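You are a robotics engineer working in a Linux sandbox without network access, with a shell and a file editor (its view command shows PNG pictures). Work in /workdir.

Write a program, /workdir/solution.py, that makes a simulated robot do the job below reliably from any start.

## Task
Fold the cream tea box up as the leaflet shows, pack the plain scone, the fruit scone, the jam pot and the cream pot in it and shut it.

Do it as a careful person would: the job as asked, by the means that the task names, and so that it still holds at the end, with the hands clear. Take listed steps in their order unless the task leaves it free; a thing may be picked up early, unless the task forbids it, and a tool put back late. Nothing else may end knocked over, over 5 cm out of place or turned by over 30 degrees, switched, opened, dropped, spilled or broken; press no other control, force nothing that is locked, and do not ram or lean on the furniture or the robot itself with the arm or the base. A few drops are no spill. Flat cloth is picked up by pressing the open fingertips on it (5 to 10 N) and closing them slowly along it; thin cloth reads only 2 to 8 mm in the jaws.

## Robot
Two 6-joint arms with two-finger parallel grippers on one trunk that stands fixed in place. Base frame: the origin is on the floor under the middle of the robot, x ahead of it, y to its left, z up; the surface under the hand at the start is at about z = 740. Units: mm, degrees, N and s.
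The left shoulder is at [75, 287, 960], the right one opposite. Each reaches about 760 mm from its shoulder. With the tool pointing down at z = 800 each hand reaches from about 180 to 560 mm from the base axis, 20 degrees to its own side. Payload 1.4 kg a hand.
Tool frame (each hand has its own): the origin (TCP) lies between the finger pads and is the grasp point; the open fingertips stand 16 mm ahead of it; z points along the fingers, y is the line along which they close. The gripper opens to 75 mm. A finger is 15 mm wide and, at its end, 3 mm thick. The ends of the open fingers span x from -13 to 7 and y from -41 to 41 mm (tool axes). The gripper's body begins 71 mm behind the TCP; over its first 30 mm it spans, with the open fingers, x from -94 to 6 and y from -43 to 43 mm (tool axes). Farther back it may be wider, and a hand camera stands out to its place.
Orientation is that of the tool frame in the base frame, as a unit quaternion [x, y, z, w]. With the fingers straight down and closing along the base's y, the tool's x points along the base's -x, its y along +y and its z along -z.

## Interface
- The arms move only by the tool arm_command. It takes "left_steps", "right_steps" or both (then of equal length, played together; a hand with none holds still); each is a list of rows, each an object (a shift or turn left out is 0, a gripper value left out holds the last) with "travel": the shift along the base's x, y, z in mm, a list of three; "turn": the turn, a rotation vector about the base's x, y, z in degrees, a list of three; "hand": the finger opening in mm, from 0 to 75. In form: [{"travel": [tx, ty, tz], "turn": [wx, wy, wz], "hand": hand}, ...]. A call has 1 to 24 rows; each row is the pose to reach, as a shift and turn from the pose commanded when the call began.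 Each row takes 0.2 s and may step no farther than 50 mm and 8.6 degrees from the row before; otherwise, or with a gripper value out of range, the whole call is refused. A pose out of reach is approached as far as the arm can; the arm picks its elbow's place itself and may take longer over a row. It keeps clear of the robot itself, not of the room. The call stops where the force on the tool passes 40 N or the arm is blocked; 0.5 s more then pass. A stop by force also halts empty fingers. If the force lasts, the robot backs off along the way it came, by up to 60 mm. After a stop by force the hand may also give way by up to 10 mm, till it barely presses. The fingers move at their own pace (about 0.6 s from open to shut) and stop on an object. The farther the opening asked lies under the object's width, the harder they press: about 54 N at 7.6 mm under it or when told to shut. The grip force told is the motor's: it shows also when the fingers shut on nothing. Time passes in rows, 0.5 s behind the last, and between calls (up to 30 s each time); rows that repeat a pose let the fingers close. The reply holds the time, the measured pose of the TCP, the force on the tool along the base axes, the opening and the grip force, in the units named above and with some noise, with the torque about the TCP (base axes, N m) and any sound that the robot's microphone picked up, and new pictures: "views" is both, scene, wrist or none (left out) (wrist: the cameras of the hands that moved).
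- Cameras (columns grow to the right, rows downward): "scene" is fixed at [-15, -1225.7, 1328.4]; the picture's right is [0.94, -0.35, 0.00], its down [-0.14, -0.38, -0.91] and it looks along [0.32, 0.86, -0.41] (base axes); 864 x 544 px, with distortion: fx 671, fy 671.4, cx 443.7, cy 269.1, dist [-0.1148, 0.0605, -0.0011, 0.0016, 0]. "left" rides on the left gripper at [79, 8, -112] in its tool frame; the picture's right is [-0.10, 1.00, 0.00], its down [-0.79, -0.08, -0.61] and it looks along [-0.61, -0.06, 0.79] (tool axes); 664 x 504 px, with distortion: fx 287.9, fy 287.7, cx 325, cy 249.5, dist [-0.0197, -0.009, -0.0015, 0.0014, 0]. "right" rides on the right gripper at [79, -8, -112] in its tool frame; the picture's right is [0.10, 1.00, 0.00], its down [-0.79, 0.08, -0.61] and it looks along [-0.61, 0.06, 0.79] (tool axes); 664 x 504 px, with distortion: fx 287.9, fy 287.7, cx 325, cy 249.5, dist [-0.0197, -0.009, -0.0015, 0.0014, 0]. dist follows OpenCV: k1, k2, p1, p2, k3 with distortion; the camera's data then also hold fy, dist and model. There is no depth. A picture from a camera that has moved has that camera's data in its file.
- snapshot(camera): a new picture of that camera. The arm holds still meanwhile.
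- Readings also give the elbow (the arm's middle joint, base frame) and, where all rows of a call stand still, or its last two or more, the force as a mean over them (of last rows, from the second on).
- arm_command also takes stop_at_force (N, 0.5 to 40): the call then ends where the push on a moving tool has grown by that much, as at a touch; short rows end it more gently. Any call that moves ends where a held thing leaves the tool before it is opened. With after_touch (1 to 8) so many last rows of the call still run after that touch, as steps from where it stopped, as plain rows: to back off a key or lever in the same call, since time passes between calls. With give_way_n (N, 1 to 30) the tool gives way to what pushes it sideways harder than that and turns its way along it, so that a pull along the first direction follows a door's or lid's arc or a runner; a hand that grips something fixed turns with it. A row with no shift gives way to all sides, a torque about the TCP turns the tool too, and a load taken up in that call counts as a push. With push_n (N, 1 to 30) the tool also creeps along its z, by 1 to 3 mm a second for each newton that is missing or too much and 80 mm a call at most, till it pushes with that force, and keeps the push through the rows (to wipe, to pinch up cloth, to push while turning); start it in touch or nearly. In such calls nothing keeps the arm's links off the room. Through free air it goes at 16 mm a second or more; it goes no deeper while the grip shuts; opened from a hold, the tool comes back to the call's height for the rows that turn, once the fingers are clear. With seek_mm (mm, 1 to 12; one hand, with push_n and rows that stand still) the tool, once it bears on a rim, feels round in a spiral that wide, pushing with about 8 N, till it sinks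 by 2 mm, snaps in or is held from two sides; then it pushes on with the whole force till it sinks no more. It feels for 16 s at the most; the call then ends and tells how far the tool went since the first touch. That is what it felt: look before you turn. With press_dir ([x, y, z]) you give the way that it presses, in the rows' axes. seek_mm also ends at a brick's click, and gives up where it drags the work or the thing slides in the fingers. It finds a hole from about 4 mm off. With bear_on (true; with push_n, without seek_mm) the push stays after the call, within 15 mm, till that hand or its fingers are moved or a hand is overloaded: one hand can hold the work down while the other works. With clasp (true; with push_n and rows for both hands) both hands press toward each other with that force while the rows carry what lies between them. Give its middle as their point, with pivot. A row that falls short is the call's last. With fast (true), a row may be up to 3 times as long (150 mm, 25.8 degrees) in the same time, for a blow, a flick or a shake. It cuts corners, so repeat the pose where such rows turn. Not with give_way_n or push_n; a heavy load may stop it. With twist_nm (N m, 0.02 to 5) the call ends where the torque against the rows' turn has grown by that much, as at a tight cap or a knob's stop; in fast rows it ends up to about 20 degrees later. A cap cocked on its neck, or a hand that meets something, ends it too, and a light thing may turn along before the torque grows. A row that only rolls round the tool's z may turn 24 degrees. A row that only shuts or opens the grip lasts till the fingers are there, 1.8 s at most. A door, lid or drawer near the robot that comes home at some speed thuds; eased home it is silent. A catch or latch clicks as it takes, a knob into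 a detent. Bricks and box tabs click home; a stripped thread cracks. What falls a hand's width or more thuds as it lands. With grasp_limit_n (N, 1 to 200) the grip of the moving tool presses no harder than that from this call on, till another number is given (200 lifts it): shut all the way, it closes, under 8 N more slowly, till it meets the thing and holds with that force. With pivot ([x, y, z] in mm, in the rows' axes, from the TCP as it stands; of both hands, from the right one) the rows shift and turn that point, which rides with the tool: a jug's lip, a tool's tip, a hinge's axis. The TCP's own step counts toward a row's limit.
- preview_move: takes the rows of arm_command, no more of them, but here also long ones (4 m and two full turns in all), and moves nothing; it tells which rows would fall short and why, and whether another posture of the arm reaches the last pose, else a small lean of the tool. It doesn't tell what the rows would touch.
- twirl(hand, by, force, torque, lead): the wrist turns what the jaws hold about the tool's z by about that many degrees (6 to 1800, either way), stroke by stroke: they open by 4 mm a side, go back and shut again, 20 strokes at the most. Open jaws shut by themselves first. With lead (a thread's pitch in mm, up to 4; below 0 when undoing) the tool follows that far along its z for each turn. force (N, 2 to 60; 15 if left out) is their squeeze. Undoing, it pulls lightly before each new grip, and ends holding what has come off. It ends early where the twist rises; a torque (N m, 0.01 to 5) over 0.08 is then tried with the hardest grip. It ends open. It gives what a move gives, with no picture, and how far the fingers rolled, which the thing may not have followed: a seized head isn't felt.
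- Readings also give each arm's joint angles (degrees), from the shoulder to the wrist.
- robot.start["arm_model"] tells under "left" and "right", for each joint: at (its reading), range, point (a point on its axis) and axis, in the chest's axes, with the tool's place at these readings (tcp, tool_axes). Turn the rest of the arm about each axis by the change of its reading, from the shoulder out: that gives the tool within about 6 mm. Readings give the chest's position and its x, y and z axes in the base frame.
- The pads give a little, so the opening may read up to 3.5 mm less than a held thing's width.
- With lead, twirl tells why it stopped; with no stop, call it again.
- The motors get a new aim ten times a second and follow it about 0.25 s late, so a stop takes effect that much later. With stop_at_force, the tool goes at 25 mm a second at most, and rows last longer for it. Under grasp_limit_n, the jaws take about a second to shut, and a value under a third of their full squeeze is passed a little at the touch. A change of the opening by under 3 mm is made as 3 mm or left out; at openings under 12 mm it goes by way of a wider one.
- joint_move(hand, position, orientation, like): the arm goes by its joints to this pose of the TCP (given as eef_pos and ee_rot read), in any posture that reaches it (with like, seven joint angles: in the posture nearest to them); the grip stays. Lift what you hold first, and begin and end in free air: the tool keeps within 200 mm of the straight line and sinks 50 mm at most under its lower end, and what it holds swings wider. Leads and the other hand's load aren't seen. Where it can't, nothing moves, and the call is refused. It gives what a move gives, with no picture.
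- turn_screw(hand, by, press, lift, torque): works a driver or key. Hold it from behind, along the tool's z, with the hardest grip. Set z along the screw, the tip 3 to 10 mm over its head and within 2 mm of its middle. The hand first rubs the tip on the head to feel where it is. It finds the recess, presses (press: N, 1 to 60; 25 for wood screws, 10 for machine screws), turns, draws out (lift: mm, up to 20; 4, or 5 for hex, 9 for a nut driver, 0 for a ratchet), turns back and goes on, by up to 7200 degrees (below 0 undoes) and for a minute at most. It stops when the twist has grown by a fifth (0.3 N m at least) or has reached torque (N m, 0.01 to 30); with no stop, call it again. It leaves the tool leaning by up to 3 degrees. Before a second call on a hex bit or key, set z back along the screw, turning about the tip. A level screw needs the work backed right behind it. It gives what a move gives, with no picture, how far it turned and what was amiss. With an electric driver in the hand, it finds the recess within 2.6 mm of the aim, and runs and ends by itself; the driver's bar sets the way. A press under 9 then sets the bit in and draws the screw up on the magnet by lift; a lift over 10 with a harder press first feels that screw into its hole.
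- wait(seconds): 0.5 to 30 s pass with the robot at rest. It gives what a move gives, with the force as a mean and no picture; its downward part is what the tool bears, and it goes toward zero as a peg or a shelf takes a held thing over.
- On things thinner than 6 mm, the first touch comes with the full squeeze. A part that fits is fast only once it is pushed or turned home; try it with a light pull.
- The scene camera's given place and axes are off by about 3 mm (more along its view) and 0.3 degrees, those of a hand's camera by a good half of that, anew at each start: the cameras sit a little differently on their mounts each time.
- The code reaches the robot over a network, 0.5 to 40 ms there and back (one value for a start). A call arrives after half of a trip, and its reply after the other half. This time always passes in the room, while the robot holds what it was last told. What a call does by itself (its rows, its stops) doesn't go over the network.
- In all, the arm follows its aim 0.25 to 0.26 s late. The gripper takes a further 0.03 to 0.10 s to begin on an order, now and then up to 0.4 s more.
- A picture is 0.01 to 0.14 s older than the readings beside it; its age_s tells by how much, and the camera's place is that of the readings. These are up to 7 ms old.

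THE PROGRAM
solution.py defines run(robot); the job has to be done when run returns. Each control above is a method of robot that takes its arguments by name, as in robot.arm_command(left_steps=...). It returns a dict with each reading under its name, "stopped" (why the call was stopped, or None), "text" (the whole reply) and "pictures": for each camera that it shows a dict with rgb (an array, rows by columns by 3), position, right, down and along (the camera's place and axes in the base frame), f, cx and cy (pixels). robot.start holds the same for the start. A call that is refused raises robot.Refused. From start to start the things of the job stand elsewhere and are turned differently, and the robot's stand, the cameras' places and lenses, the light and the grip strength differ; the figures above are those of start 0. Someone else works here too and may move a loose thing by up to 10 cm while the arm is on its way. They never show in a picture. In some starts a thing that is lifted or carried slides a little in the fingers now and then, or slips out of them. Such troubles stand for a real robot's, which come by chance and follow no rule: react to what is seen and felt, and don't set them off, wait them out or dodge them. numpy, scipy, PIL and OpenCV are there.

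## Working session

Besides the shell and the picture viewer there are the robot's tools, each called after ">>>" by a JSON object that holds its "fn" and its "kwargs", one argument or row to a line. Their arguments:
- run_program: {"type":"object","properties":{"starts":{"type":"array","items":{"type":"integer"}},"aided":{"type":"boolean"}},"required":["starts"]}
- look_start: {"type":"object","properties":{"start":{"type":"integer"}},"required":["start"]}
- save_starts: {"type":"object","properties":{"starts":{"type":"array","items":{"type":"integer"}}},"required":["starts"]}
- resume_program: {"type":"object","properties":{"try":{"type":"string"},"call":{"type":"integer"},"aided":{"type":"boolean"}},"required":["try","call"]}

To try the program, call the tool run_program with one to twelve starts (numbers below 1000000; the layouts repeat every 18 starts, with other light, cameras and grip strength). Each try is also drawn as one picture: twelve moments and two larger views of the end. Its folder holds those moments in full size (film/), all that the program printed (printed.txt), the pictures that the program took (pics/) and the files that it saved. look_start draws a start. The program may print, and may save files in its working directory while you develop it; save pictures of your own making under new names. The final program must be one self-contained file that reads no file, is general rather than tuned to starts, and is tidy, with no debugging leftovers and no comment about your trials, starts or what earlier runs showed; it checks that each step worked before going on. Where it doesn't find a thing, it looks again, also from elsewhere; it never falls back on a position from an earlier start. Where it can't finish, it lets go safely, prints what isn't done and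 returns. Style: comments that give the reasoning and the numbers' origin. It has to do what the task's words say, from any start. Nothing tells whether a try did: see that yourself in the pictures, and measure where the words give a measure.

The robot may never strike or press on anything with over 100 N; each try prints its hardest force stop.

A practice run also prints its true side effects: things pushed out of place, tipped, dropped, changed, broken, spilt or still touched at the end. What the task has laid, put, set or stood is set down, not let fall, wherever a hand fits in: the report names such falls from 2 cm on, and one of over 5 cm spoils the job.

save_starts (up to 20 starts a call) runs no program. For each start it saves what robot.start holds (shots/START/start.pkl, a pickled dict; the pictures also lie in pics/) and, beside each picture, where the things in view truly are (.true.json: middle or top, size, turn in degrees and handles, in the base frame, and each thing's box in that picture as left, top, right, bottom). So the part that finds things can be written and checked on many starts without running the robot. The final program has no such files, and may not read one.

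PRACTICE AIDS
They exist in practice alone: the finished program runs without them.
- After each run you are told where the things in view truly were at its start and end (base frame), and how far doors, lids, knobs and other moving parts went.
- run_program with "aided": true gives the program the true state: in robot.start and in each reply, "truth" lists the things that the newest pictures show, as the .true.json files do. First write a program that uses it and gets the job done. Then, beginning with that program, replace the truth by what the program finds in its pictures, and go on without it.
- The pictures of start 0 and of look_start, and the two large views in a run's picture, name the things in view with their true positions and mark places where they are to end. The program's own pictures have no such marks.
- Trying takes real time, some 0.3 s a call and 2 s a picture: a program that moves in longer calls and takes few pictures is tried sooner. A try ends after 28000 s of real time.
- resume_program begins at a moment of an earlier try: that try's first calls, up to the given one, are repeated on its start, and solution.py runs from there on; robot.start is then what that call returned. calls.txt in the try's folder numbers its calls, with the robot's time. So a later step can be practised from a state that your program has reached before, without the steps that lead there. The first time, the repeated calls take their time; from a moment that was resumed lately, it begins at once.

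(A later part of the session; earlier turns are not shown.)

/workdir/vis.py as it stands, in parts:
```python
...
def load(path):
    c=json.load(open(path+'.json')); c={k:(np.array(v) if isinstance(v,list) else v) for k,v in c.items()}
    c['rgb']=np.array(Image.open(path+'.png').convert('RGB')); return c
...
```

View /tmp/a.png

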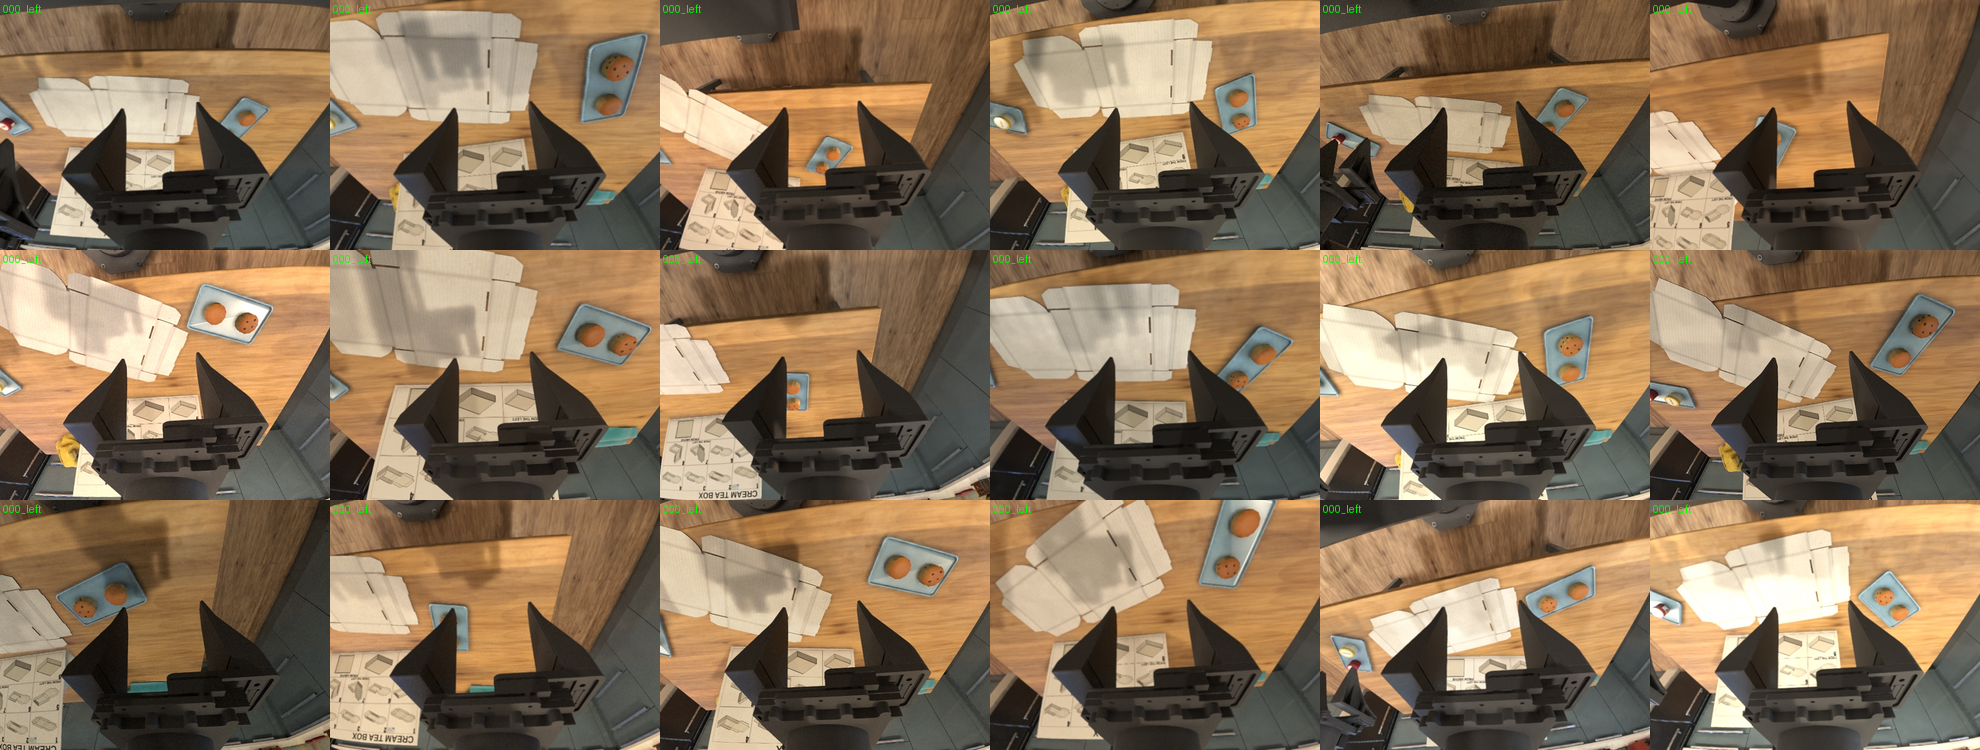

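```bash
cd /workdir; ls; cat dev2.py; cat solution.py
```

```text
__pycache__
dev.py
dev2.py
kin.py
pics
runs
sheet.py
shots
solution.py
start0
vis.py
import numpy as np, pickle, math, re
from scipy.spatial.transform import Rotation as Rot
from kin import Kin,J
from dev import DOWN,rx,ry,rz
np.set_printoptions(suppress=True,linewidth=200,precision=1)
CAL0={'left':dict(dq=[-0.24,0.79,-2.36,-0.66,-0.3,4.57],sag=[0.23,1.73,11.85,1.19],base=[-7.68,3.35,0.75],tool=[0.57,1.51,0.89]),
      'right':dict(dq=[0.73,-0.32,-0.18,0.99,1.28,-4.45],sag=[0.51,0.86,8.73,3.98],base=[8.8,1.24,1.2],tool=[0.67,0.5,4.8])}
SHORT={'right side':'RS','left side':'LS','right front ear':'RFE','left front ear':'LFE','right back ear':'RBE','left back ear':'LBE','front wall':'FW','wall top':'WT','inner wall':'IW','back wall':'BW','lid':'LID','lid flap':'FL','right lid wing':'RW','left lid wing':'LW'}
class Arm:
    def __init__(s,start,h,cal):
        s.h=h; s.k=Kin(start if 'arm_model' in start else pickle.load(open('/workdir/shots/0/start.pkl','rb')),h); s.cal=cal; s.read(start); s.cp,s.cR=s.p.copy(),s.R.copy()
    def read(s,r):
        h=s.h; s.p=np.array(r[h+'_eef_pos']); s.R=Rot.from_quat(r[h+'_ee_rot']).as_matrix(); s.q=np.array(r[h+'_joint angles'])[J]
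        s.F=np.array(r[h+'_contact_force']); s.w=r[h+'_width']
    def err(s,q):
        p,R,P,A=s.k.fk(q,True); c=s.cal; dq=np.radians(c['dq'])
        com=[(P[1]+P[2])/2,(P[2]+P[3])/2,P[3],P[4],p+R@[-44,0,-90]]; ms=[1.2,1.0,.4,.4,.7]; link=[1,2,3,4,5]
        tau=np.array([sum(m*np.cross(c_-P[j],[0,0,-9.81e-3])@A[j] for c_,m,l in zip(com,ms,link) if l>=j) for j in range(6)])
        dq[1:5]+=np.radians(c['sag'])*tau[1:5]*0.1
        return (dq[:,None]*np.cross(A,p-P)).sum(0)+c['base']+R@c['tool'],Rot.from_rotvec(dq@A).as_matrix()
    def true(s):
        dp,dR=s.err(s.q); return s.p+dp,dR@s.R
    def aim(s):
        q,_,_=s.k.ik(s.cp,s.cR,s.q); dp,dR=s.err(q); return s.cp+dp,dR@s.cR
    def toread(s,p,R,q):
        pp,RR=p,R
        for i in range(2):
            q,e,m=s.k.ik(pp,RR,q); dp,dR=s.err(q); pp,RR=p-dp,dR.T@R
        return pp,RR,q,e,m
class Dev:
    def __init__(s,robot,cal=CAL0):
        s.r=robot; s.last=robot.start; s.log=[]; s.a={h:Arm(robot.start,h,cal[h]) for h in('left','right')}; s.T={}; s.truth(robot.start); s.n=0
    def truth(s,r):
        s.fresh=set()
        for t in r.get('truth') or []: s.T[t['name']]=t; s.fresh.add(t['name'])
    def boxpose(s):
        b=s.T['cream tea box']; c=np.array(b['centre']); yaw=(b['yaw'])%360-180
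        for n,sg in (('cream tea box back wall',-1),('cream tea box front wall',1)):
            if n in s.fresh:
                a=s.T[n]['axis']; y2=np.degrees(np.arctan2(sg*a[1],sg*a[0])); yaw=np.clip(y2,yaw-.5,yaw+.5)
        return np.array([c[0],c[1],740.]),yaw
    def setbox(s,c=None,yaw=None):
        if c is None: c,yaw=s.boxpose()
        s.c=np.array(c,float); s.yaw=yaw; s.B=rz(yaw)
    def tip(s,P,R,off=(0,0,16)):
        "box-frame place of a tool point and box-frame orientation -> true TCP pose"
        Rw=s.B@R; return s.c+s.B@np.array(P,float)-Rw@np.array(off,float),Rw
    def go(s,left=None,right=None,step=30,turn=7,hold=0,tag='',**kw):
        "left/right: list of (p,R[,hand]) true TCP poses"
        W={h:([w] if isinstance(w,tuple) else w) for h,w in(('left',left),('right',right)) if w is not None}
        cur={h:s.a[h].aim() for h in W}; rows={h:[] for h in W}
        for i in range(max(len(w) for w in W.values())):
            g={h:W[h][min(i,len(W[h])-1)] for h in W}
            n=math.ceil(max([1e-3]+[max(np.linalg.norm(g[h][0]-cur[h][0])/step,np.degrees(Rot.from_matrix(g[h][1]@cur[h][1].T).magnitude())/turn) for h in W]))
            for h in W:
                p0,R0=cur[h]; rv=Rot.from_matrix(g[h][1]@R0.T).as_rotvec()
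                for j in range(1,n+1): rows[h].append((p0+(g[h][0]-p0)*j/n,Rot.from_rotvec(rv*j/n).as_matrix()@R0,g[h][2] if len(g[h])>2 else None))
                cur[h]=(np.array(g[h][0],float),g[h][1])
        for h in W:
            q=s.a[h].q; out=[]; worst=(99,None)
            for p,R,w in rows[h]:
                pp,RR,q,e,m=s.a[h].toread(p,R,q); out.append((pp,RR,w)); m=m if e<1 else -e
                if m<worst[0]: worst=(m,q)
            if worst[0]<1: print('   WARN',tag,h,'margin',round(worst[0],1),worst[1])
            rows[h]=out+[out[-1]]*hold
        N=len(next(iter(rows.values())))
        for i in range(0,N,24):
            args={}
            for h in W:
                a=s.a[h]; args[h+'_steps']=[dict(travel=(p-a.cp).tolist(),turn=np.degrees(Rot.from_matrix(R@a.cR.T).as_rotvec()).tolist(),**({} if w is None else {'hand':float(w)})) for p,R,w in rows[h][i:i+24]]
                a.cp,a.cR=rows[h][i:i+24][-1][:2]
            k=dict(kw)
            if i+24<N: k.pop('views',None)
            r=s.take(s.r.arm_command(**args,**k),W,tag)
            if r['stopped']: break
        return r
    def take(s,r,W,tag=''):
        s.last=r; s.n+=1; s.truth(r)
        for a in s.a.values(): a.read(r)
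        extra=[l for l in r['text'].split('\n') if not l.startswith(('left_','right_','chest','clock','left joints','right joints'))]
        for h in W:
            a=s.a[h]
            if r['stopped'] or any(l.startswith(h+' hand out of reach') for l in extra): a.cp,a.cR=a.p.copy(),a.R.copy()
        s.log.append(dict(reply=r,tag=tag,cmd={h:(a.cp.copy(),a.cR.copy()) for h,a in s.a.items()})); line=f"{s.n} {tag} t={r['clock']}"
        for h in W:
            a=s.a[h]; p,R=a.true(); line+=f" | {h[0].upper()} tip{s.B.T@(p+R@[0,0,16]-s.c)} lag{s.B.T@(a.cp-a.p)} {np.degrees(Rot.from_matrix(a.cR@a.R.T).magnitude()):.1f}d F{s.B.T@a.F} w{a.w}"
        if tag!='quiet': print(line)
        if 'cream tea box' in s.T:
            c,y=s.boxpose(); ang=' '.join(f"{v}={s.T['cream tea box '+k]['now']:.0f}"+('' if 'cream tea box '+k in s.fresh else '?') for k,v in SHORT.items() if 'cream tea box '+k in s.T and abs(s.T['cream tea box '+k]['now'])>.5)
            st=f"      box{c[:2]} z{s.T['cream tea box']['centre'][2]:.0f} {y:.1f} tilt{s.T['cream tea box']['tilt']} {ang}"
            if st!=getattr(s,'st',''): print(st)
            s.st=st
        if extra: print('     ',extra)
        return r
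    def grip(s,h,w,**kw):
        return s.take(s.r.arm_command(**{h+'_steps':[{'hand':w}]},**kw),[h],'grip')
    def save(s): pickle.dump(s.log,open('log.pkl','wb'))
def touch(d,h,P,R,off=(0,0,16),want=3,z0=8,tag='touch'):
    "lower the tip at box place P (x,y) until it presses with about `want` N; returns commanded z"
    a=d.a[h]; d.go(**{h:d.tip((P[0],P[1],z0),R,off)},hold=2,tag=tag); f0=a.F[2]; z=P[2] if len(P)>2 else 0
    for i in range(8):
        d.go(**{h:d.tip((P[0],P[1],z),R,off)},step=6,hold=2,tag=tag)
        f=a.F[2]-f0
        if f>max(3,want-1.5): break
        z-=2 if f<2 else (want-f)/1.6+.3
    return z+(f-want)/1.6
KP=1/(1/np.array([200,350,250,15,15,9.])+np.radians([.05,.05,.17,1.1,.5,.5]))
def push(d,h,P,R,off,F,w=None):
    "true TCP pose to command so that tool point `off`, held at box place P, pushes with box-frame force F"
    a=d.a[h]; p,Rw=d.tip(P,R,off); q,_,_=a.k.ik(p,Rw,a.q); pp,RR,Pj,A=a.k.fk(q,True)
    tip=pp+RR@np.array(off,float); dq=(np.cross(A,tip-Pj)/1000@(d.B@np.array(F,float)))/KP
    o=(p+dq@np.cross(A,pp-Pj),Rot.from_rotvec(dq@A).as_matrix()@Rw)
    return o if w is None else o+(w,)
def where(d,h,off):
    p,R=d.a[h].true(); return d.B.T@(p+R@np.array(off,float)-d.c)
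import os,sys
def run(robot):
    sys.path.insert(0,'/workdir')
    import numpy as np
    from dev2 import Dev,DOWN,rx,ry,rz,touch,push,where
    d=Dev(robot); d.setbox((440,8,740),-3.4); T=d.tip
    R=lambda a: ry(a)@rz(90)@DOWN
    Y=-60; tip=(0,0,16); off=lambda w:(0,-w/2,16)
    cs=lambda t:(np.cos(np.radians(t)),np.sin(np.radians(t)))
    for i in range(2):
        d.go(right=T((-60,Y,30),R(-3),off(75))+(75,),tag='quiet')
        z0=touch(d,'right',(-60,Y,-12),R(-3),off(75),want=28,tag='quiet')
        d.take(robot.arm_command(right_steps=[{'hand':50}]*2,grasp_limit_n=14),['right'],'quiet')
        w=d.a['right'].w; xc=-60-(75-w)/2
        d.go(right=T((xc,Y,z0-1.5),R(15),off(w)),turn=2,tag='quiet')
        d.go(right=T((xc,Y,20),R(15),off(w))+(75,),tag='quiet')
        c,y=d.boxpose(); d.setbox(c+[2,0,0],y)
    o=(0,20,16); RW=rx(20)@R(-10); RH=DOWN
    d.go(left=T((-10,75,40),RH),right=T((-137,Y,30),RW,o)+(40,),tag='quiet')
    d.go(left=push(d,'left',(-10,75,2),RH,tip,(0,0,-25)),right=T((-135,Y,2),RW,o),step=6,hold=2,tag='down')
    t0=d.T['cream tea box right side']['now']; dep=43*cs(t0)[1]-1.5
    for th in (t0,25,35,45,60,75,90,110,130,150,165,180):
        c,s=cs(th)
        P=(-84-43*c,Y,min(43*s-dep,28)) if th<90 else (-84-31*c,Y,31*s+3*-c)
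        F=(np.interp(th,[0,30,60,90,180],[6,6,5,5,0]),0,np.interp(th,[t0,25,60,90,150,180],[0,1.5,1,0,-5,-10]))
        d.go(right=push(d,'right',P,rx(20)@R(np.interp(th,[30,90],[-10,0])),o,F),step=4,turn=2,tag='quiet'); print(th,where(d,'right',o),d.a['right'].F)
    d.go(right=T((-55,Y,50),RW,o),step=10,tag='quiet',views='both')
    d.go(right=T((-137,Y,60),RW,o),step=10,tag='quiet')
    d.take(robot.wait(seconds=20),['right'],'wait')
    d.save()
```

```bash
cd /workdir; cat vis.py; cat kin.py; cat dev.py; cat sheet.py; cat /tmp/t3.py
```

```text
import numpy as np, cv2, json
from PIL import Image
from scipy.spatial.transform import Rotation as Rot
def load(path):
    c=json.load(open(path+'.json')); c={k:(np.array(v) if isinstance(v,list) else v) for k,v in c.items()}
    c['rgb']=np.array(Image.open(path+'.png').convert('RGB')); return c
def camR(c):
    M=np.array([c['right'],c['down'],c['along']]).T
    u,_,v=np.linalg.svd(M); return u@v
def projc(c,Q):
    x=Q[...,0]/Q[...,2]; y=Q[...,1]/Q[...,2]; k1,k2,p1,p2,k3=c['dist']; r2=x*x+y*y
    f=1+k1*r2+k2*r2*r2+k3*r2**3
    xd=x*f+2*p1*x*y+p2*(r2+2*x*x); yd=y*f+p1*(r2+2*y*y)+2*p2*x*y
    return np.stack([c['f']*xd+c['cx'],c['fy']*yd+c['cy']],-1)
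def proj(c,P,R=None,t=None):
    R=camR(c) if R is None else R; t=c['position'] if t is None else t
    return projc(c,(np.asarray(P,float)-t)@R)
def rect(c,centre,yaw,xr=(-140,140),yr=(-350,200),res=3,z=742.7,R=None,t=None):
    X,Y=np.meshgrid(np.arange(xr[1],xr[0],-1/res),np.arange(yr[1],yr[0],-1/res),indexing='ij')
    a=np.radians(yaw)
    P=np.stack([centre[0]+X*np.cos(a)-Y*np.sin(a),centre[1]+X*np.sin(a)+Y*np.cos(a),z+0*X],-1)
    uv=proj(c,P,R,t).astype(np.float32)
    return cv2.remap(c['rgb'],uv[...,0],uv[...,1],cv2.INTER_CUBIC)

from scipy.optimize import least_squares
HALF=[(0,178.4),(29,178.4),(29,181.2),(63,181.2),(63,178.4),(78,178.4),(81.5,138.7),(81.5,132),(85.2,132),(85.2,89),(86,86),(86.4,139.8),(116,139.8),(125,122),(125,85.6),(127,85.6),(127,-85.6),(125,-85.6),(125,-118),(116,-135.6),(86.4,-135.6),(86,-86),(84,-89),(84,-132.2),(79.5,-132.2),(80,-136.5),(92,-143.5),(104,-158),(113,-177),(113,-282.5),(79.5,-295),(79.5,-300.2),(75,-300.2),(63,-334.3),(0,-334.3)]
def outline(half=None):
    half=HALF if half is None else half
    return np.array(half[1:-1]+[(-x,y) for x,y in half[-2:0:-1]],float)
def toworld(P,centre,yaw,z=742.7):
    a=np.radians(yaw); P=np.asarray(P,float)
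    return np.stack([centre[0]+P[...,0]*np.cos(a)-P[...,1]*np.sin(a),centre[1]+P[...,0]*np.sin(a)+P[...,1]*np.cos(a),z+0*P[...,0]],-1)
def cardness(rgb):
    f=cv2.GaussianBlur(rgb.astype(np.float32),(0,0),0.7)
    return np.log(f[...,2]+8), (f[...,2]+3)/(f[...,0]+3), f
def samples(poly,step=4):
    P=[];N=[]
    for a,b in zip(poly,np.roll(poly,-1,0)):
        L=np.linalg.norm(b-a)
        if L<8: continue
        d=(b-a)/L; n=np.array([-d[1],d[0]])
        m=(a+b)/2
        if 83.5<=abs(m[0])<=86.5 and abs(d[0])<0.1: continue
        for s in np.arange(2.5,L-2,step): P.append(a+s*d); N.append(n)
    return np.array(P),np.array(N)
def fitcam(c,centre,yaw,R=None,t=None,ranges=(40,25,15,8,5,3,3),half=None):
    R=camR(c) if R is None else R; t=np.array(c['position'] if t is None else t,float)
    R0=R.copy();t0=t.copy()
    P,N=samples(outline(half)); W=toworld(P,centre,yaw); W2=toworld(P+N,centre,yaw); D=toworld(P+np.c_[N[:,1],-N[:,0]],centre,yaw)
    lb,ratio,f=cardness(c['rgb']); H,Wd=lb.shape
    dark=cv2.dilate((f.max(2)<70).astype(np.uint8),np.ones((3,3)))
    dark=cv2.dilate(cv2.morphologyEx(dark,cv2.MORPH_OPEN,np.ones((9,9))),np.ones((7,7)))
    for rg in ranges:
        Q=(W-t)@R; uv=proj(c,W,R,t); tn=proj(c,D,R,t)-uv; n=np.c_[-tn[:,1],tn[:,0]]; n/=np.linalg.norm(n,axis=1)[:,None]
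        n*=np.sign(((proj(c,W2,R,t)-uv)*n).sum(1))[:,None]
        ok=(Q[:,2]>20)&(np.abs(Q[:,:2]/Q[:,2:]).max(1)<1.4)&(uv[:,0]>3)&(uv[:,0]<Wd-4)&(uv[:,1]>3)&(uv[:,1]<H-4)
        s=np.arange(-rg-1,rg+1.1,0.5); S=(uv[:,None]+s[None,:,None]*n[:,None]).astype(np.float32)
        S[~ok]=0
        g=lambda im: cv2.remap(im.astype(np.float32),S[...,0],S[...,1],cv2.INTER_LINEAR,borderMode=cv2.BORDER_REPLICATE)
        b=g(f[...,2]); dk=g(dark); rt=g(ratio)
        G=(b[:,:-4]-b[:,4:])/(b[:,:-4]+20)*(dk[:,2:-2]<0.1)*(rt[:,:-4]>0.6)
        G2=(b[:,:-4]-b[:,4:])*(G>0.1)
        k=G2.argmax(1); i=np.arange(len(k)); ok&=(G[i,k]>0.12)&(k>0)&(k<G.shape[1]-1)
        kk=np.clip(k,1,G.shape[1]-2); a0,a1,a2=G2[i,kk-1],G2[i,kk],G2[i,kk+1]
        off=s[2:-2][kk]+0.5*np.clip(0.5*(a0-a2)/(a0-2*a1+a2-1e-6),-1,1)
        tgt=uv+off[:,None]*n
        def res(x):
            RR=Rot.from_rotvec(x[:3]/300).as_matrix()@R
            e=((proj(c,W[ok],RR,t+x[3:])-tgt[ok])*n[ok]).sum(1)
            pr=np.r_[np.degrees(Rot.from_matrix(RR@R0.T).as_rotvec())/5,(t+x[3:]-t0)/12]*min(rg/6,3)*0.5
            return np.r_[e,pr]
        o=least_squares(res,np.zeros(6),loss='cauchy',f_scale=max(rg/6,0.5))
        R=Rot.from_rotvec(o.x[:3]/300).as_matrix()@R; t=t+o.x[3:]
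    e=o.fun[:-6]
    fitcam.last=(W[ok],tgt[ok],n[ok],e)
    return R,t,(np.abs(e)<1).sum(),len(e),np.median(np.abs(e))
import numpy as np
from scipy.spatial.transform import Rotation as Rot
J=[0,1,3,4,5,6]
def rod(a,t):
    K=np.array([[0,-a[2],a[1]],[a[2],0,-a[0]],[-a[1],a[0],0]])
    return np.eye(3)+np.sin(t)*K+(1-np.cos(t))*K@K
class Kin:
    def __init__(s,start,side):
        m=start['arm_model'][side]; c=np.array(start['chest position'])
        s.at=np.array(m['at'])[J]; s.rng=np.array(m['range'])[J]; s.pt=np.array(m['point'])[J]+c
        s.ax=np.array(m['axis'])[J]; s.ax/=np.linalg.norm(s.ax,axis=1)[:,None]
        s.tcp=np.array(m['tcp'])+c; u,_,v=np.linalg.svd(np.array(m['tool_axes']).T); s.R=u@v
    def fk(s,q,full=False):
        R=np.eye(3);t=np.zeros(3);P=[];A=[]
        for i in range(6):
            P.append(R@s.pt[i]+t);A.append(R@s.ax[i])
            r=rod(s.ax[i],np.radians(q[i]-s.at[i])); t=t+R@(s.pt[i]-r@s.pt[i]); R=R@r
        p=R@s.tcp+t
        return (p,R@s.R,np.array(P),np.array(A)) if full else (p,R@s.R)
    def ik(s,p,R,q=None):
        q=s.at.copy() if q is None else np.array(q,float)
        for it in range(60):
            pp,RR,P,A=s.fk(q,True)
            e=np.r_[p-pp,200*Rot.from_matrix(R@RR.T).as_rotvec()]
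            if np.abs(e).max()<0.02: break
            Jm=np.r_[np.cross(A,pp-P).T,200*A.T]
            dq=np.degrees(np.linalg.solve(Jm.T@Jm+25*np.eye(6),Jm.T@e)); dq*=min(1,20/np.abs(dq).max())
            q=q+dq
        return q,np.linalg.norm(e),min((q-s.rng[:,0]).min(),(s.rng[:,1]-q).min())
import numpy as np, pickle, math
from scipy.spatial.transform import Rotation as Rot
DOWN=np.diag([-1.,1,-1])
def rz(a): return Rot.from_euler('z',a,degrees=True).as_matrix()
def ry(a): return Rot.from_euler('y',a,degrees=True).as_matrix()
def rx(a): return Rot.from_euler('x',a,degrees=True).as_matrix()
class Dev:
    def __init__(s,robot):
        s.r=robot; s.last=robot.start; s.log=[]
        s.p={h:np.array(robot.start[h+'_eef_pos'],float) for h in('left','right')}
        s.R={h:Rot.from_quat(robot.start[h+'_ee_rot']).as_matrix() for h in('left','right')}
    def go(s,goals,step=30,turn=7,hold=0,hand={},**kw):
        n=1
        for h,(p,R) in goals.items():
            n=max(n,np.linalg.norm(np.array(p)-s.p[h])/step,np.degrees(Rot.from_matrix(R@s.R[h].T).magnitude())/turn)
        n=math.ceil(n)
        p0={h:s.p[h].copy() for h in goals}; R0={h:s.R[h].copy() for h in goals}
        fr=[(i+1)/n for i in range(n)]+[1]*hold
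        while fr:
            ch,fr=fr[:24],fr[24:]
            args={}
            for h,(p,R) in goals.items():
                rows=[]
                for f in ch:
                    pp=p0[h]+f*(np.array(p)-p0[h]); RR=Rot.from_rotvec(f*Rot.from_matrix(R@R0[h].T).as_rotvec()).as_matrix()@R0[h]
                    row={'travel':(pp-s.p[h]).tolist(),'turn':np.degrees(Rot.from_matrix(RR@s.R[h].T).as_rotvec()).tolist()}
                    if h in hand: row['hand']=hand[h]
                    rows.append(row)
                args[h+'_steps']=rows; s.p[h]=pp; s.R[h]=RR
            k=dict(kw)
            if fr: k.pop('views',None)
            s.last=s.r.arm_command(**args,**k)
            s.log.append(dict(reply=s.last,cp={h:s.p[h].copy() for h in s.p},cR={h:s.R[h].copy() for h in s.p}))
            if s.last['stopped']: print('STOPPED',s.last['stopped']); break
        return s.last
    def save(s): pickle.dump(s.log,open('log.pkl','wb'))
import sys,glob
from PIL import Image, ImageDraw
# usage: sheet.py out cols width file[:x0,y0,x1,y1] ...
out,cols,w=sys.argv[1],int(sys.argv[2]),int(sys.argv[3]); ims=[]
for a in sys.argv[4:]:
    f,_,c=a.partition(':')
    for g in sorted(glob.glob(f)):
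        im=Image.open(g).convert('RGB')
        if c: im=im.crop(tuple(map(int,c.split(','))))
        im=im.resize((w,int(im.height*w/im.width)),Image.LANCZOS); ImageDraw.Draw(im).text((3,3),g.split('/')[-1][:-4],fill=(0,255,0)); ims.append(im)
h=max(i.height for i in ims); S=Image.new('RGB',(cols*w,h*((len(ims)+cols-1)//cols)))
for i,im in enumerate(ims): S.paste(im,((i%cols)*w,(i//cols)*h))
S.save(out)
import sys,pickle,os; sys.path.insert(0,'/workdir')
from vis import *
from kin import *
np.set_printoptions(suppress=True,linewidth=200,precision=2)
F=pickle.load(open('/tmp/fits.pkl','rb'))
for run,s,cen,yaw in (('003_start0',0,(443,8),-3.6),('003_start1',1,(393,63),-4.0)):
  st=pickle.load(open(f'/workdir/shots/{s}/start.pkl','rb'))
  log=pickle.load(open(f'/workdir/runs/{run}/log.pkl','rb'))
  for h in('left','right'):
    k=Kin(st,h); D=[]; prev=None
    for i,l in enumerate(log):
      r=l['reply']; q=np.array(r[h+'_joint angles'])[J]
      if (run,i,h) in F and F[run,i,h][2]>100:
        c=r['pictures'][h]; R,t,a=F[run,i,h]; R,t,*_=fitcam(c,cen,yaw,R,t,(3,3)); W,tg,n,e=fitcam.last; g=np.abs(e)<1.2
        p=np.array(r[h+'_eef_pos']); Rt=Rot.from_quat(r[h+'_ee_rot']).as_matrix()
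        pf,Rf,P,A=k.fk(q,True)
        D.append(dict(c=c,W=W[g],tg=tg[g],n=n[g],q=q,P=P,A=A,p=p,Rt=Rt,sg=np.sign(q-prev),R=R,t=t,Rc=camR(c)))
      prev=q
    def pose(x,d,use):
        P,A=d['P'],d['A']; dq=np.radians(x[:6]).copy()
        com=[(P[1]+P[2])/2,(P[2]+P[3])/2,P[3],P[4],d['p']+d['Rt']@[-44,0,-90]]; ms=[1.2,1.0,.4,.4,.7]; link=[1,2,3,4,5]
        tau=np.array([sum(m*np.cross(c-P[j],[0,0,-9.81e-3])@A[j] for c,m,l in zip(com,ms,link) if l>=j) for j in range(6)])
        if 'sag' in use: dq[1:5]+=np.radians(x[6:10])*tau[1:5]*0.1
        if 'back' in use: dq+=np.radians(x[10:16])*d['sg']*0.3
        c=d['c']; w=dq@A; dR=Rot.from_rotvec(w).as_matrix()
        dp=(dq[:,None]*np.cross(A,d['p']-P)).sum(0)
        if 'base' in use: dp=dp+x[16:19]
        if 'tool' in use: dp=dp+d['Rt']@x[19:22]
        if 'len' in use: dp=dp+x[22]*(P[2]-P[1])/264+x[23]*(P[3]-P[2])/250
        Rc=dR@d['Rc']
        if 'cam' in use: Rc=Rc@Rot.from_rotvec(np.radians(x[24:27])*0.1).as_matrix()
        return Rc,d['p']+dp+dR@(c['position']-d['p'])
    for use in (['tool','cam'],['tool','cam','sag'],['tool','cam','base'],['tool','cam','base','sag'],['tool','cam','base','sag','back'],['tool','cam','base','sag','back','len']):
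        def res(x):
            out=[]
            for d in D:
                R,t=pose(x,d,use); out.append(((proj(d['c'],d['W'],R,t)-d['tg'])*d['n']).sum(1))
            return np.r_[np.concatenate(out),x*0.7]
        o=least_squares(res,np.zeros(27))
        E=[]
        for d in D:
            R,t=pose(o.x,d,use); loc=d['Rc'].T@(d['p']-d['c']['position']); E.append(R@loc+t-(d['R']@loc+d['t']))
        print(run,h,use,'rms px',round(np.sqrt((o.fun**2).mean()),2),'tcp rms',np.std(E,0))
        if len(use) in(2,4,6): print('     dq',o.x[:6],'sag',o.x[6:10],'back',o.x[10:16]*.3,'base',o.x[16:19],'tool',o.x[19:22],'len',o.x[22:24],'cam',o.x[24:]*.1)
```

View /workdir/start0/pics/000_scene.png

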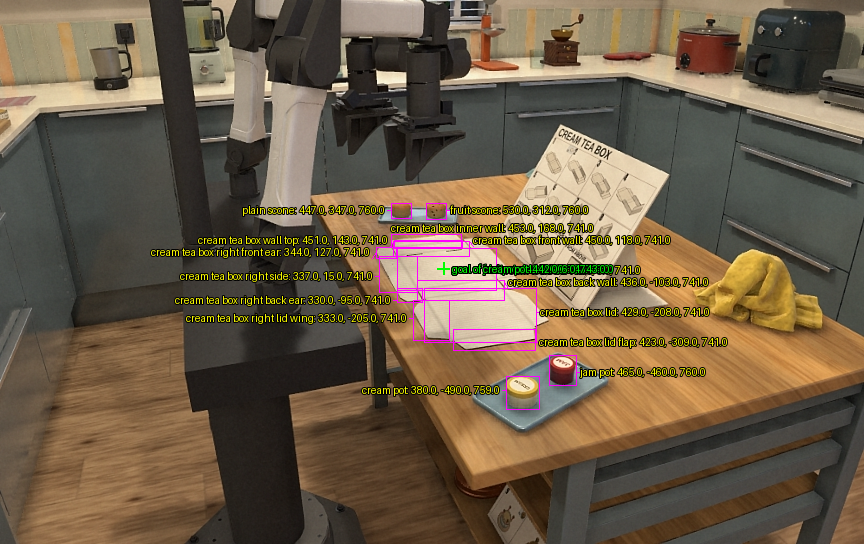

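```bash
cd /workdir; ls pics runs runs/002_start0 runs/002_start0/pics | head -120; cat shots/0/pics/000_scene.true.json | python3 -c "
import json,sys
d=json.load(sys.stdin)
for t in (d if isinstance(d,list) else d.get('things',d)): print(t)
"
```

```text
pics:

runs:
002_start0
003_start0
003_start1
004_start0
005_start0
006_start0
007_start0
008_start0
009_start0
010_start0
011_start0
012_start0
013_start0
014_start0
015_start0
016_start0
017_start0
018_start0
019_start0
020_start0
021_start0
022_start0
023_start0

runs/002_start0:
calls.txt
film
film.png
log.pkl
pics
printed.txt
solution.py

runs/002_start0/pics:
000_left.json
000_left.png
000_right.json
000_right.png
000_scene.json
000_scene.png
001_left.json
001_left.png
001_right.json
001_right.png
001_scene.json
001_scene.png
002_left.json
002_left.png
003_left.json
003_left.png
004_left.json
004_left.png
005_left.json
005_left.png
007_left.json
007_left.png
008_left.json
008_left.png
009_left.json
009_left.png
009_right.json
009_right.png
009_scene.json
009_scene.png
010_right.json
010_right.png
010_scene.json
010_scene.png
{'name': 'cream tea box', 'centre': [443.0, 8.0, 741.0], 'size': [168.0, 178.0, 3.0], 'yaw': 176.0, 'tilt': 0, 'foot_top_z': [740.0, 743.0], 'box': [397, 248, 496, 290]}
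{'name': 'plain scone', 'centre': [447.0, 347.0, 760.0], 'size': [50.0, 49.0, 30.0], 'yaw': 157.0, 'tilt': 0, 'foot_top_z': [745.0, 775.0], 'box': [391, 203, 411, 218]}
{'name': 'cream tea box inside', 'top': [442.0, 6.0, 743.0], 'size': [141.0, 141.0], 'yaw': 176.0}
{'name': 'fruit scone', 'centre': [530.0, 312.0, 760.0], 'size': [50.0, 49.0, 30.0], 'yaw': -163.0, 'tilt': 0, 'foot_top_z': [745.0, 775.0], 'box': [426, 203, 446, 219]}
{'name': 'jam pot', 'centre': [465.0, -460.0, 760.0], 'size': [40.0, 40.0, 30.0], 'yaw': 110.0, 'tilt': 0, 'foot_top_z': [745.0, 775.0], 'box': [549, 355, 576, 385]}
{'name': 'cream pot', 'centre': [380.0, -490.0, 759.0], 'size': [48.0, 48.0, 28.0], 'yaw': 110.0, 'tilt': 0, 'foot_top_z': [745.0, 773.0], 'box': [506, 376, 539, 409]}
{'name': 'cream tea box right back ear', 'centre': [330.0, -95.0, 741.0], 'handles': [[333.0, -114.0, 741.0]], 'moves': 'turns', 'axis': [-1.0, 0.06, 0.0], 'pivot': [331.0, -71.0, 741.0], 'now': 0.0, 'shut_open': [90.0, 0.0], 'box': [397, 288, 422, 302]}
{'name': 'cream tea box right lid wing', 'centre': [333.0, -205.0, 741.0], 'handles': [[322.0, -214.0, 741.0]], 'moves': 'turns', 'axis': [0.06, 1.0, 0.0], 'pivot': [350.0, -203.0, 741.0], 'now': 0.0, 'shut_open': [90.0, 0.0], 'box': [413, 300, 449, 340]}
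{'name': 'cream tea box right front ear', 'centre': [344.0, 127.0, 741.0], 'handles': [[350.0, 148.0, 741.0]], 'moves': 'turns', 'axis': [1.0, -0.06, 0.0], 'pivot': [342.0, 100.0, 741.0], 'now': -0.0, 'shut_open': [90.0, 0.0], 'box': [376, 247, 396, 258]}
{'name': 'cream tea box right side', 'centre': [337.0, 15.0, 741.0], 'moves': 'turns', 'axis': [0.06, 1.0, 0.0], 'pivot': [359.0, 13.0, 741.0], 'now': 0.0, 'shut_open': [90.0, 0.0], 'box': [379, 256, 417, 292]}
{'name': 'cream tea box lid', 'centre': [429.0, -208.0, 741.0], 'moves': 'turns', 'axis': [-1.0, 0.06, 0.0], 'pivot': [434.0, -124.0, 741.0], 'now': 0.0, 'shut_open': [90.0, 0.0], 'box': [424, 288, 536, 342]}
{'name': 'cream tea box back wall', 'centre': [436.0, -103.0, 741.0], 'moves': 'turns', 'axis': [-1.0, 0.06, 0.0], 'pivot': [437.0, -81.0, 741.0], 'now': -0.0, 'shut_open': [90.0, 0.0], 'box': [417, 280, 504, 300]}
{'name': 'cream tea box front wall', 'centre': [450.0, 118.0, 741.0], 'moves': 'turns', 'axis': [1.0, -0.06, 0.0], 'pivot': [448.0, 97.0, 741.0], 'now': -0.0, 'shut_open': [90.0, 0.0], 'box': [393, 241, 469, 256]}
{'name': 'cream tea box wall top', 'centre': [451.0, 143.0, 741.0], 'moves': 'turns', 'axis': [1.0, -0.06, 0.0], 'pivot': [451.0, 140.0, 741.0], 'now': 0.0, 'shut_open': [90.0, 0.0], 'box': [394, 240, 462, 248]}
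{'name': 'cream tea box lid flap', 'centre': [423.0, -309.0, 741.0], 'handles': [[422.0, -319.0, 741.0]], 'moves': 'turns', 'axis': [-1.0, 0.06, 0.0], 'pivot': [424.0, -292.0, 741.0], 'now': 0.0, 'shut_open': [90.0, 0.0], 'box': [453, 329, 535, 350]}
{'name': 'cream tea box inner wall', 'centre': [453.0, 168.0, 741.0], 'handles': [[453.0, 181.0, 741.0]], 'moves': 'turns', 'axis': [1.0, -0.06, 0.0], 'pivot': [451.0, 147.0, 741.0], 'now': 0.0, 'shut_open': [90.0, 0.0], 'box': [391, 234, 461, 247]}
```

```bash
cd /workdir; python3 sheet.py /tmp/a.png 3 600 'runs/002_start0/pics/00[2-8]_left.png'; cat start0/pics/000_scene.json; python3 - <<'E'
import pickle
s=pickle.load(open('/workdir/shots/0/start.pkl','rb'))
print(s['text'][:3000]); print(s.keys())
E
```

```text
{"position": [-15.0, -1225.7, 1328.4], "right": [0.9378, -0.3472, 0.0], "down": [-0.1418, -0.383, -0.9128], "along": [0.3169, 0.856, -0.4084], "f": 671.0, "cx": 443.7, "cy": 269.1, "fy": 671.4, "dist": [-0.1148, 0.0605, -0.0011, 0.0016, 0], "model": "radial", "age_s": 0.083}clock: 0.0
left_eef_pos: [259.0, 88.0, 1010.8]
left_ee_rot: [0.002, 1.0, 0.001, 0.001]
left_contact_force: [-0.2, -0.9, -1.0]
left_torque: [-0.01, 0.02, 0.01]
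left_width: 75.1
left_grip_force: 0.1
left_joint angles: [41.2, 11.4, 0.0, 84.9, 83.6, 90.2, 41.0]
left_elbow: [114.9, 252.1, 1219.0]
right_eef_pos: [300.8, -145.1, 1018.4]
right_ee_rot: [-0.001, 1.0, 0.003, 0.001]
right_contact_force: [-0.5, -0.6, -0.7]
right_torque: [0.04, 0.03, 0.05]
right_width: 75.1
right_grip_force: 0.0
right_joint angles: [28.5, 11.9, 0.0, 82.6, 85.2, 89.8, 28.4]
right_elbow: [125.0, -265.0, 1218.0]
chest position: [0.1, 0.1, 960.1]
chest axes: [[1.0, -0.0004, 0.0], [0.0004, 1.0, 0.0], [0.0, 0.0, 1.0]]
dict_keys(['stopped', 'text', 'clock', 'left_eef_pos', 'left_ee_rot', 'left_contact_force', 'left_torque', 'left_width', 'left_grip_force', 'left_joint angles', 'left_elbow', 'right_eef_pos', 'right_ee_rot', 'right_contact_force', 'right_torque', 'right_width', 'right_grip_force', 'right_joint angles', 'right_elbow', 'chest position', 'chest axes', 'pictures', 'arm_model'])
```

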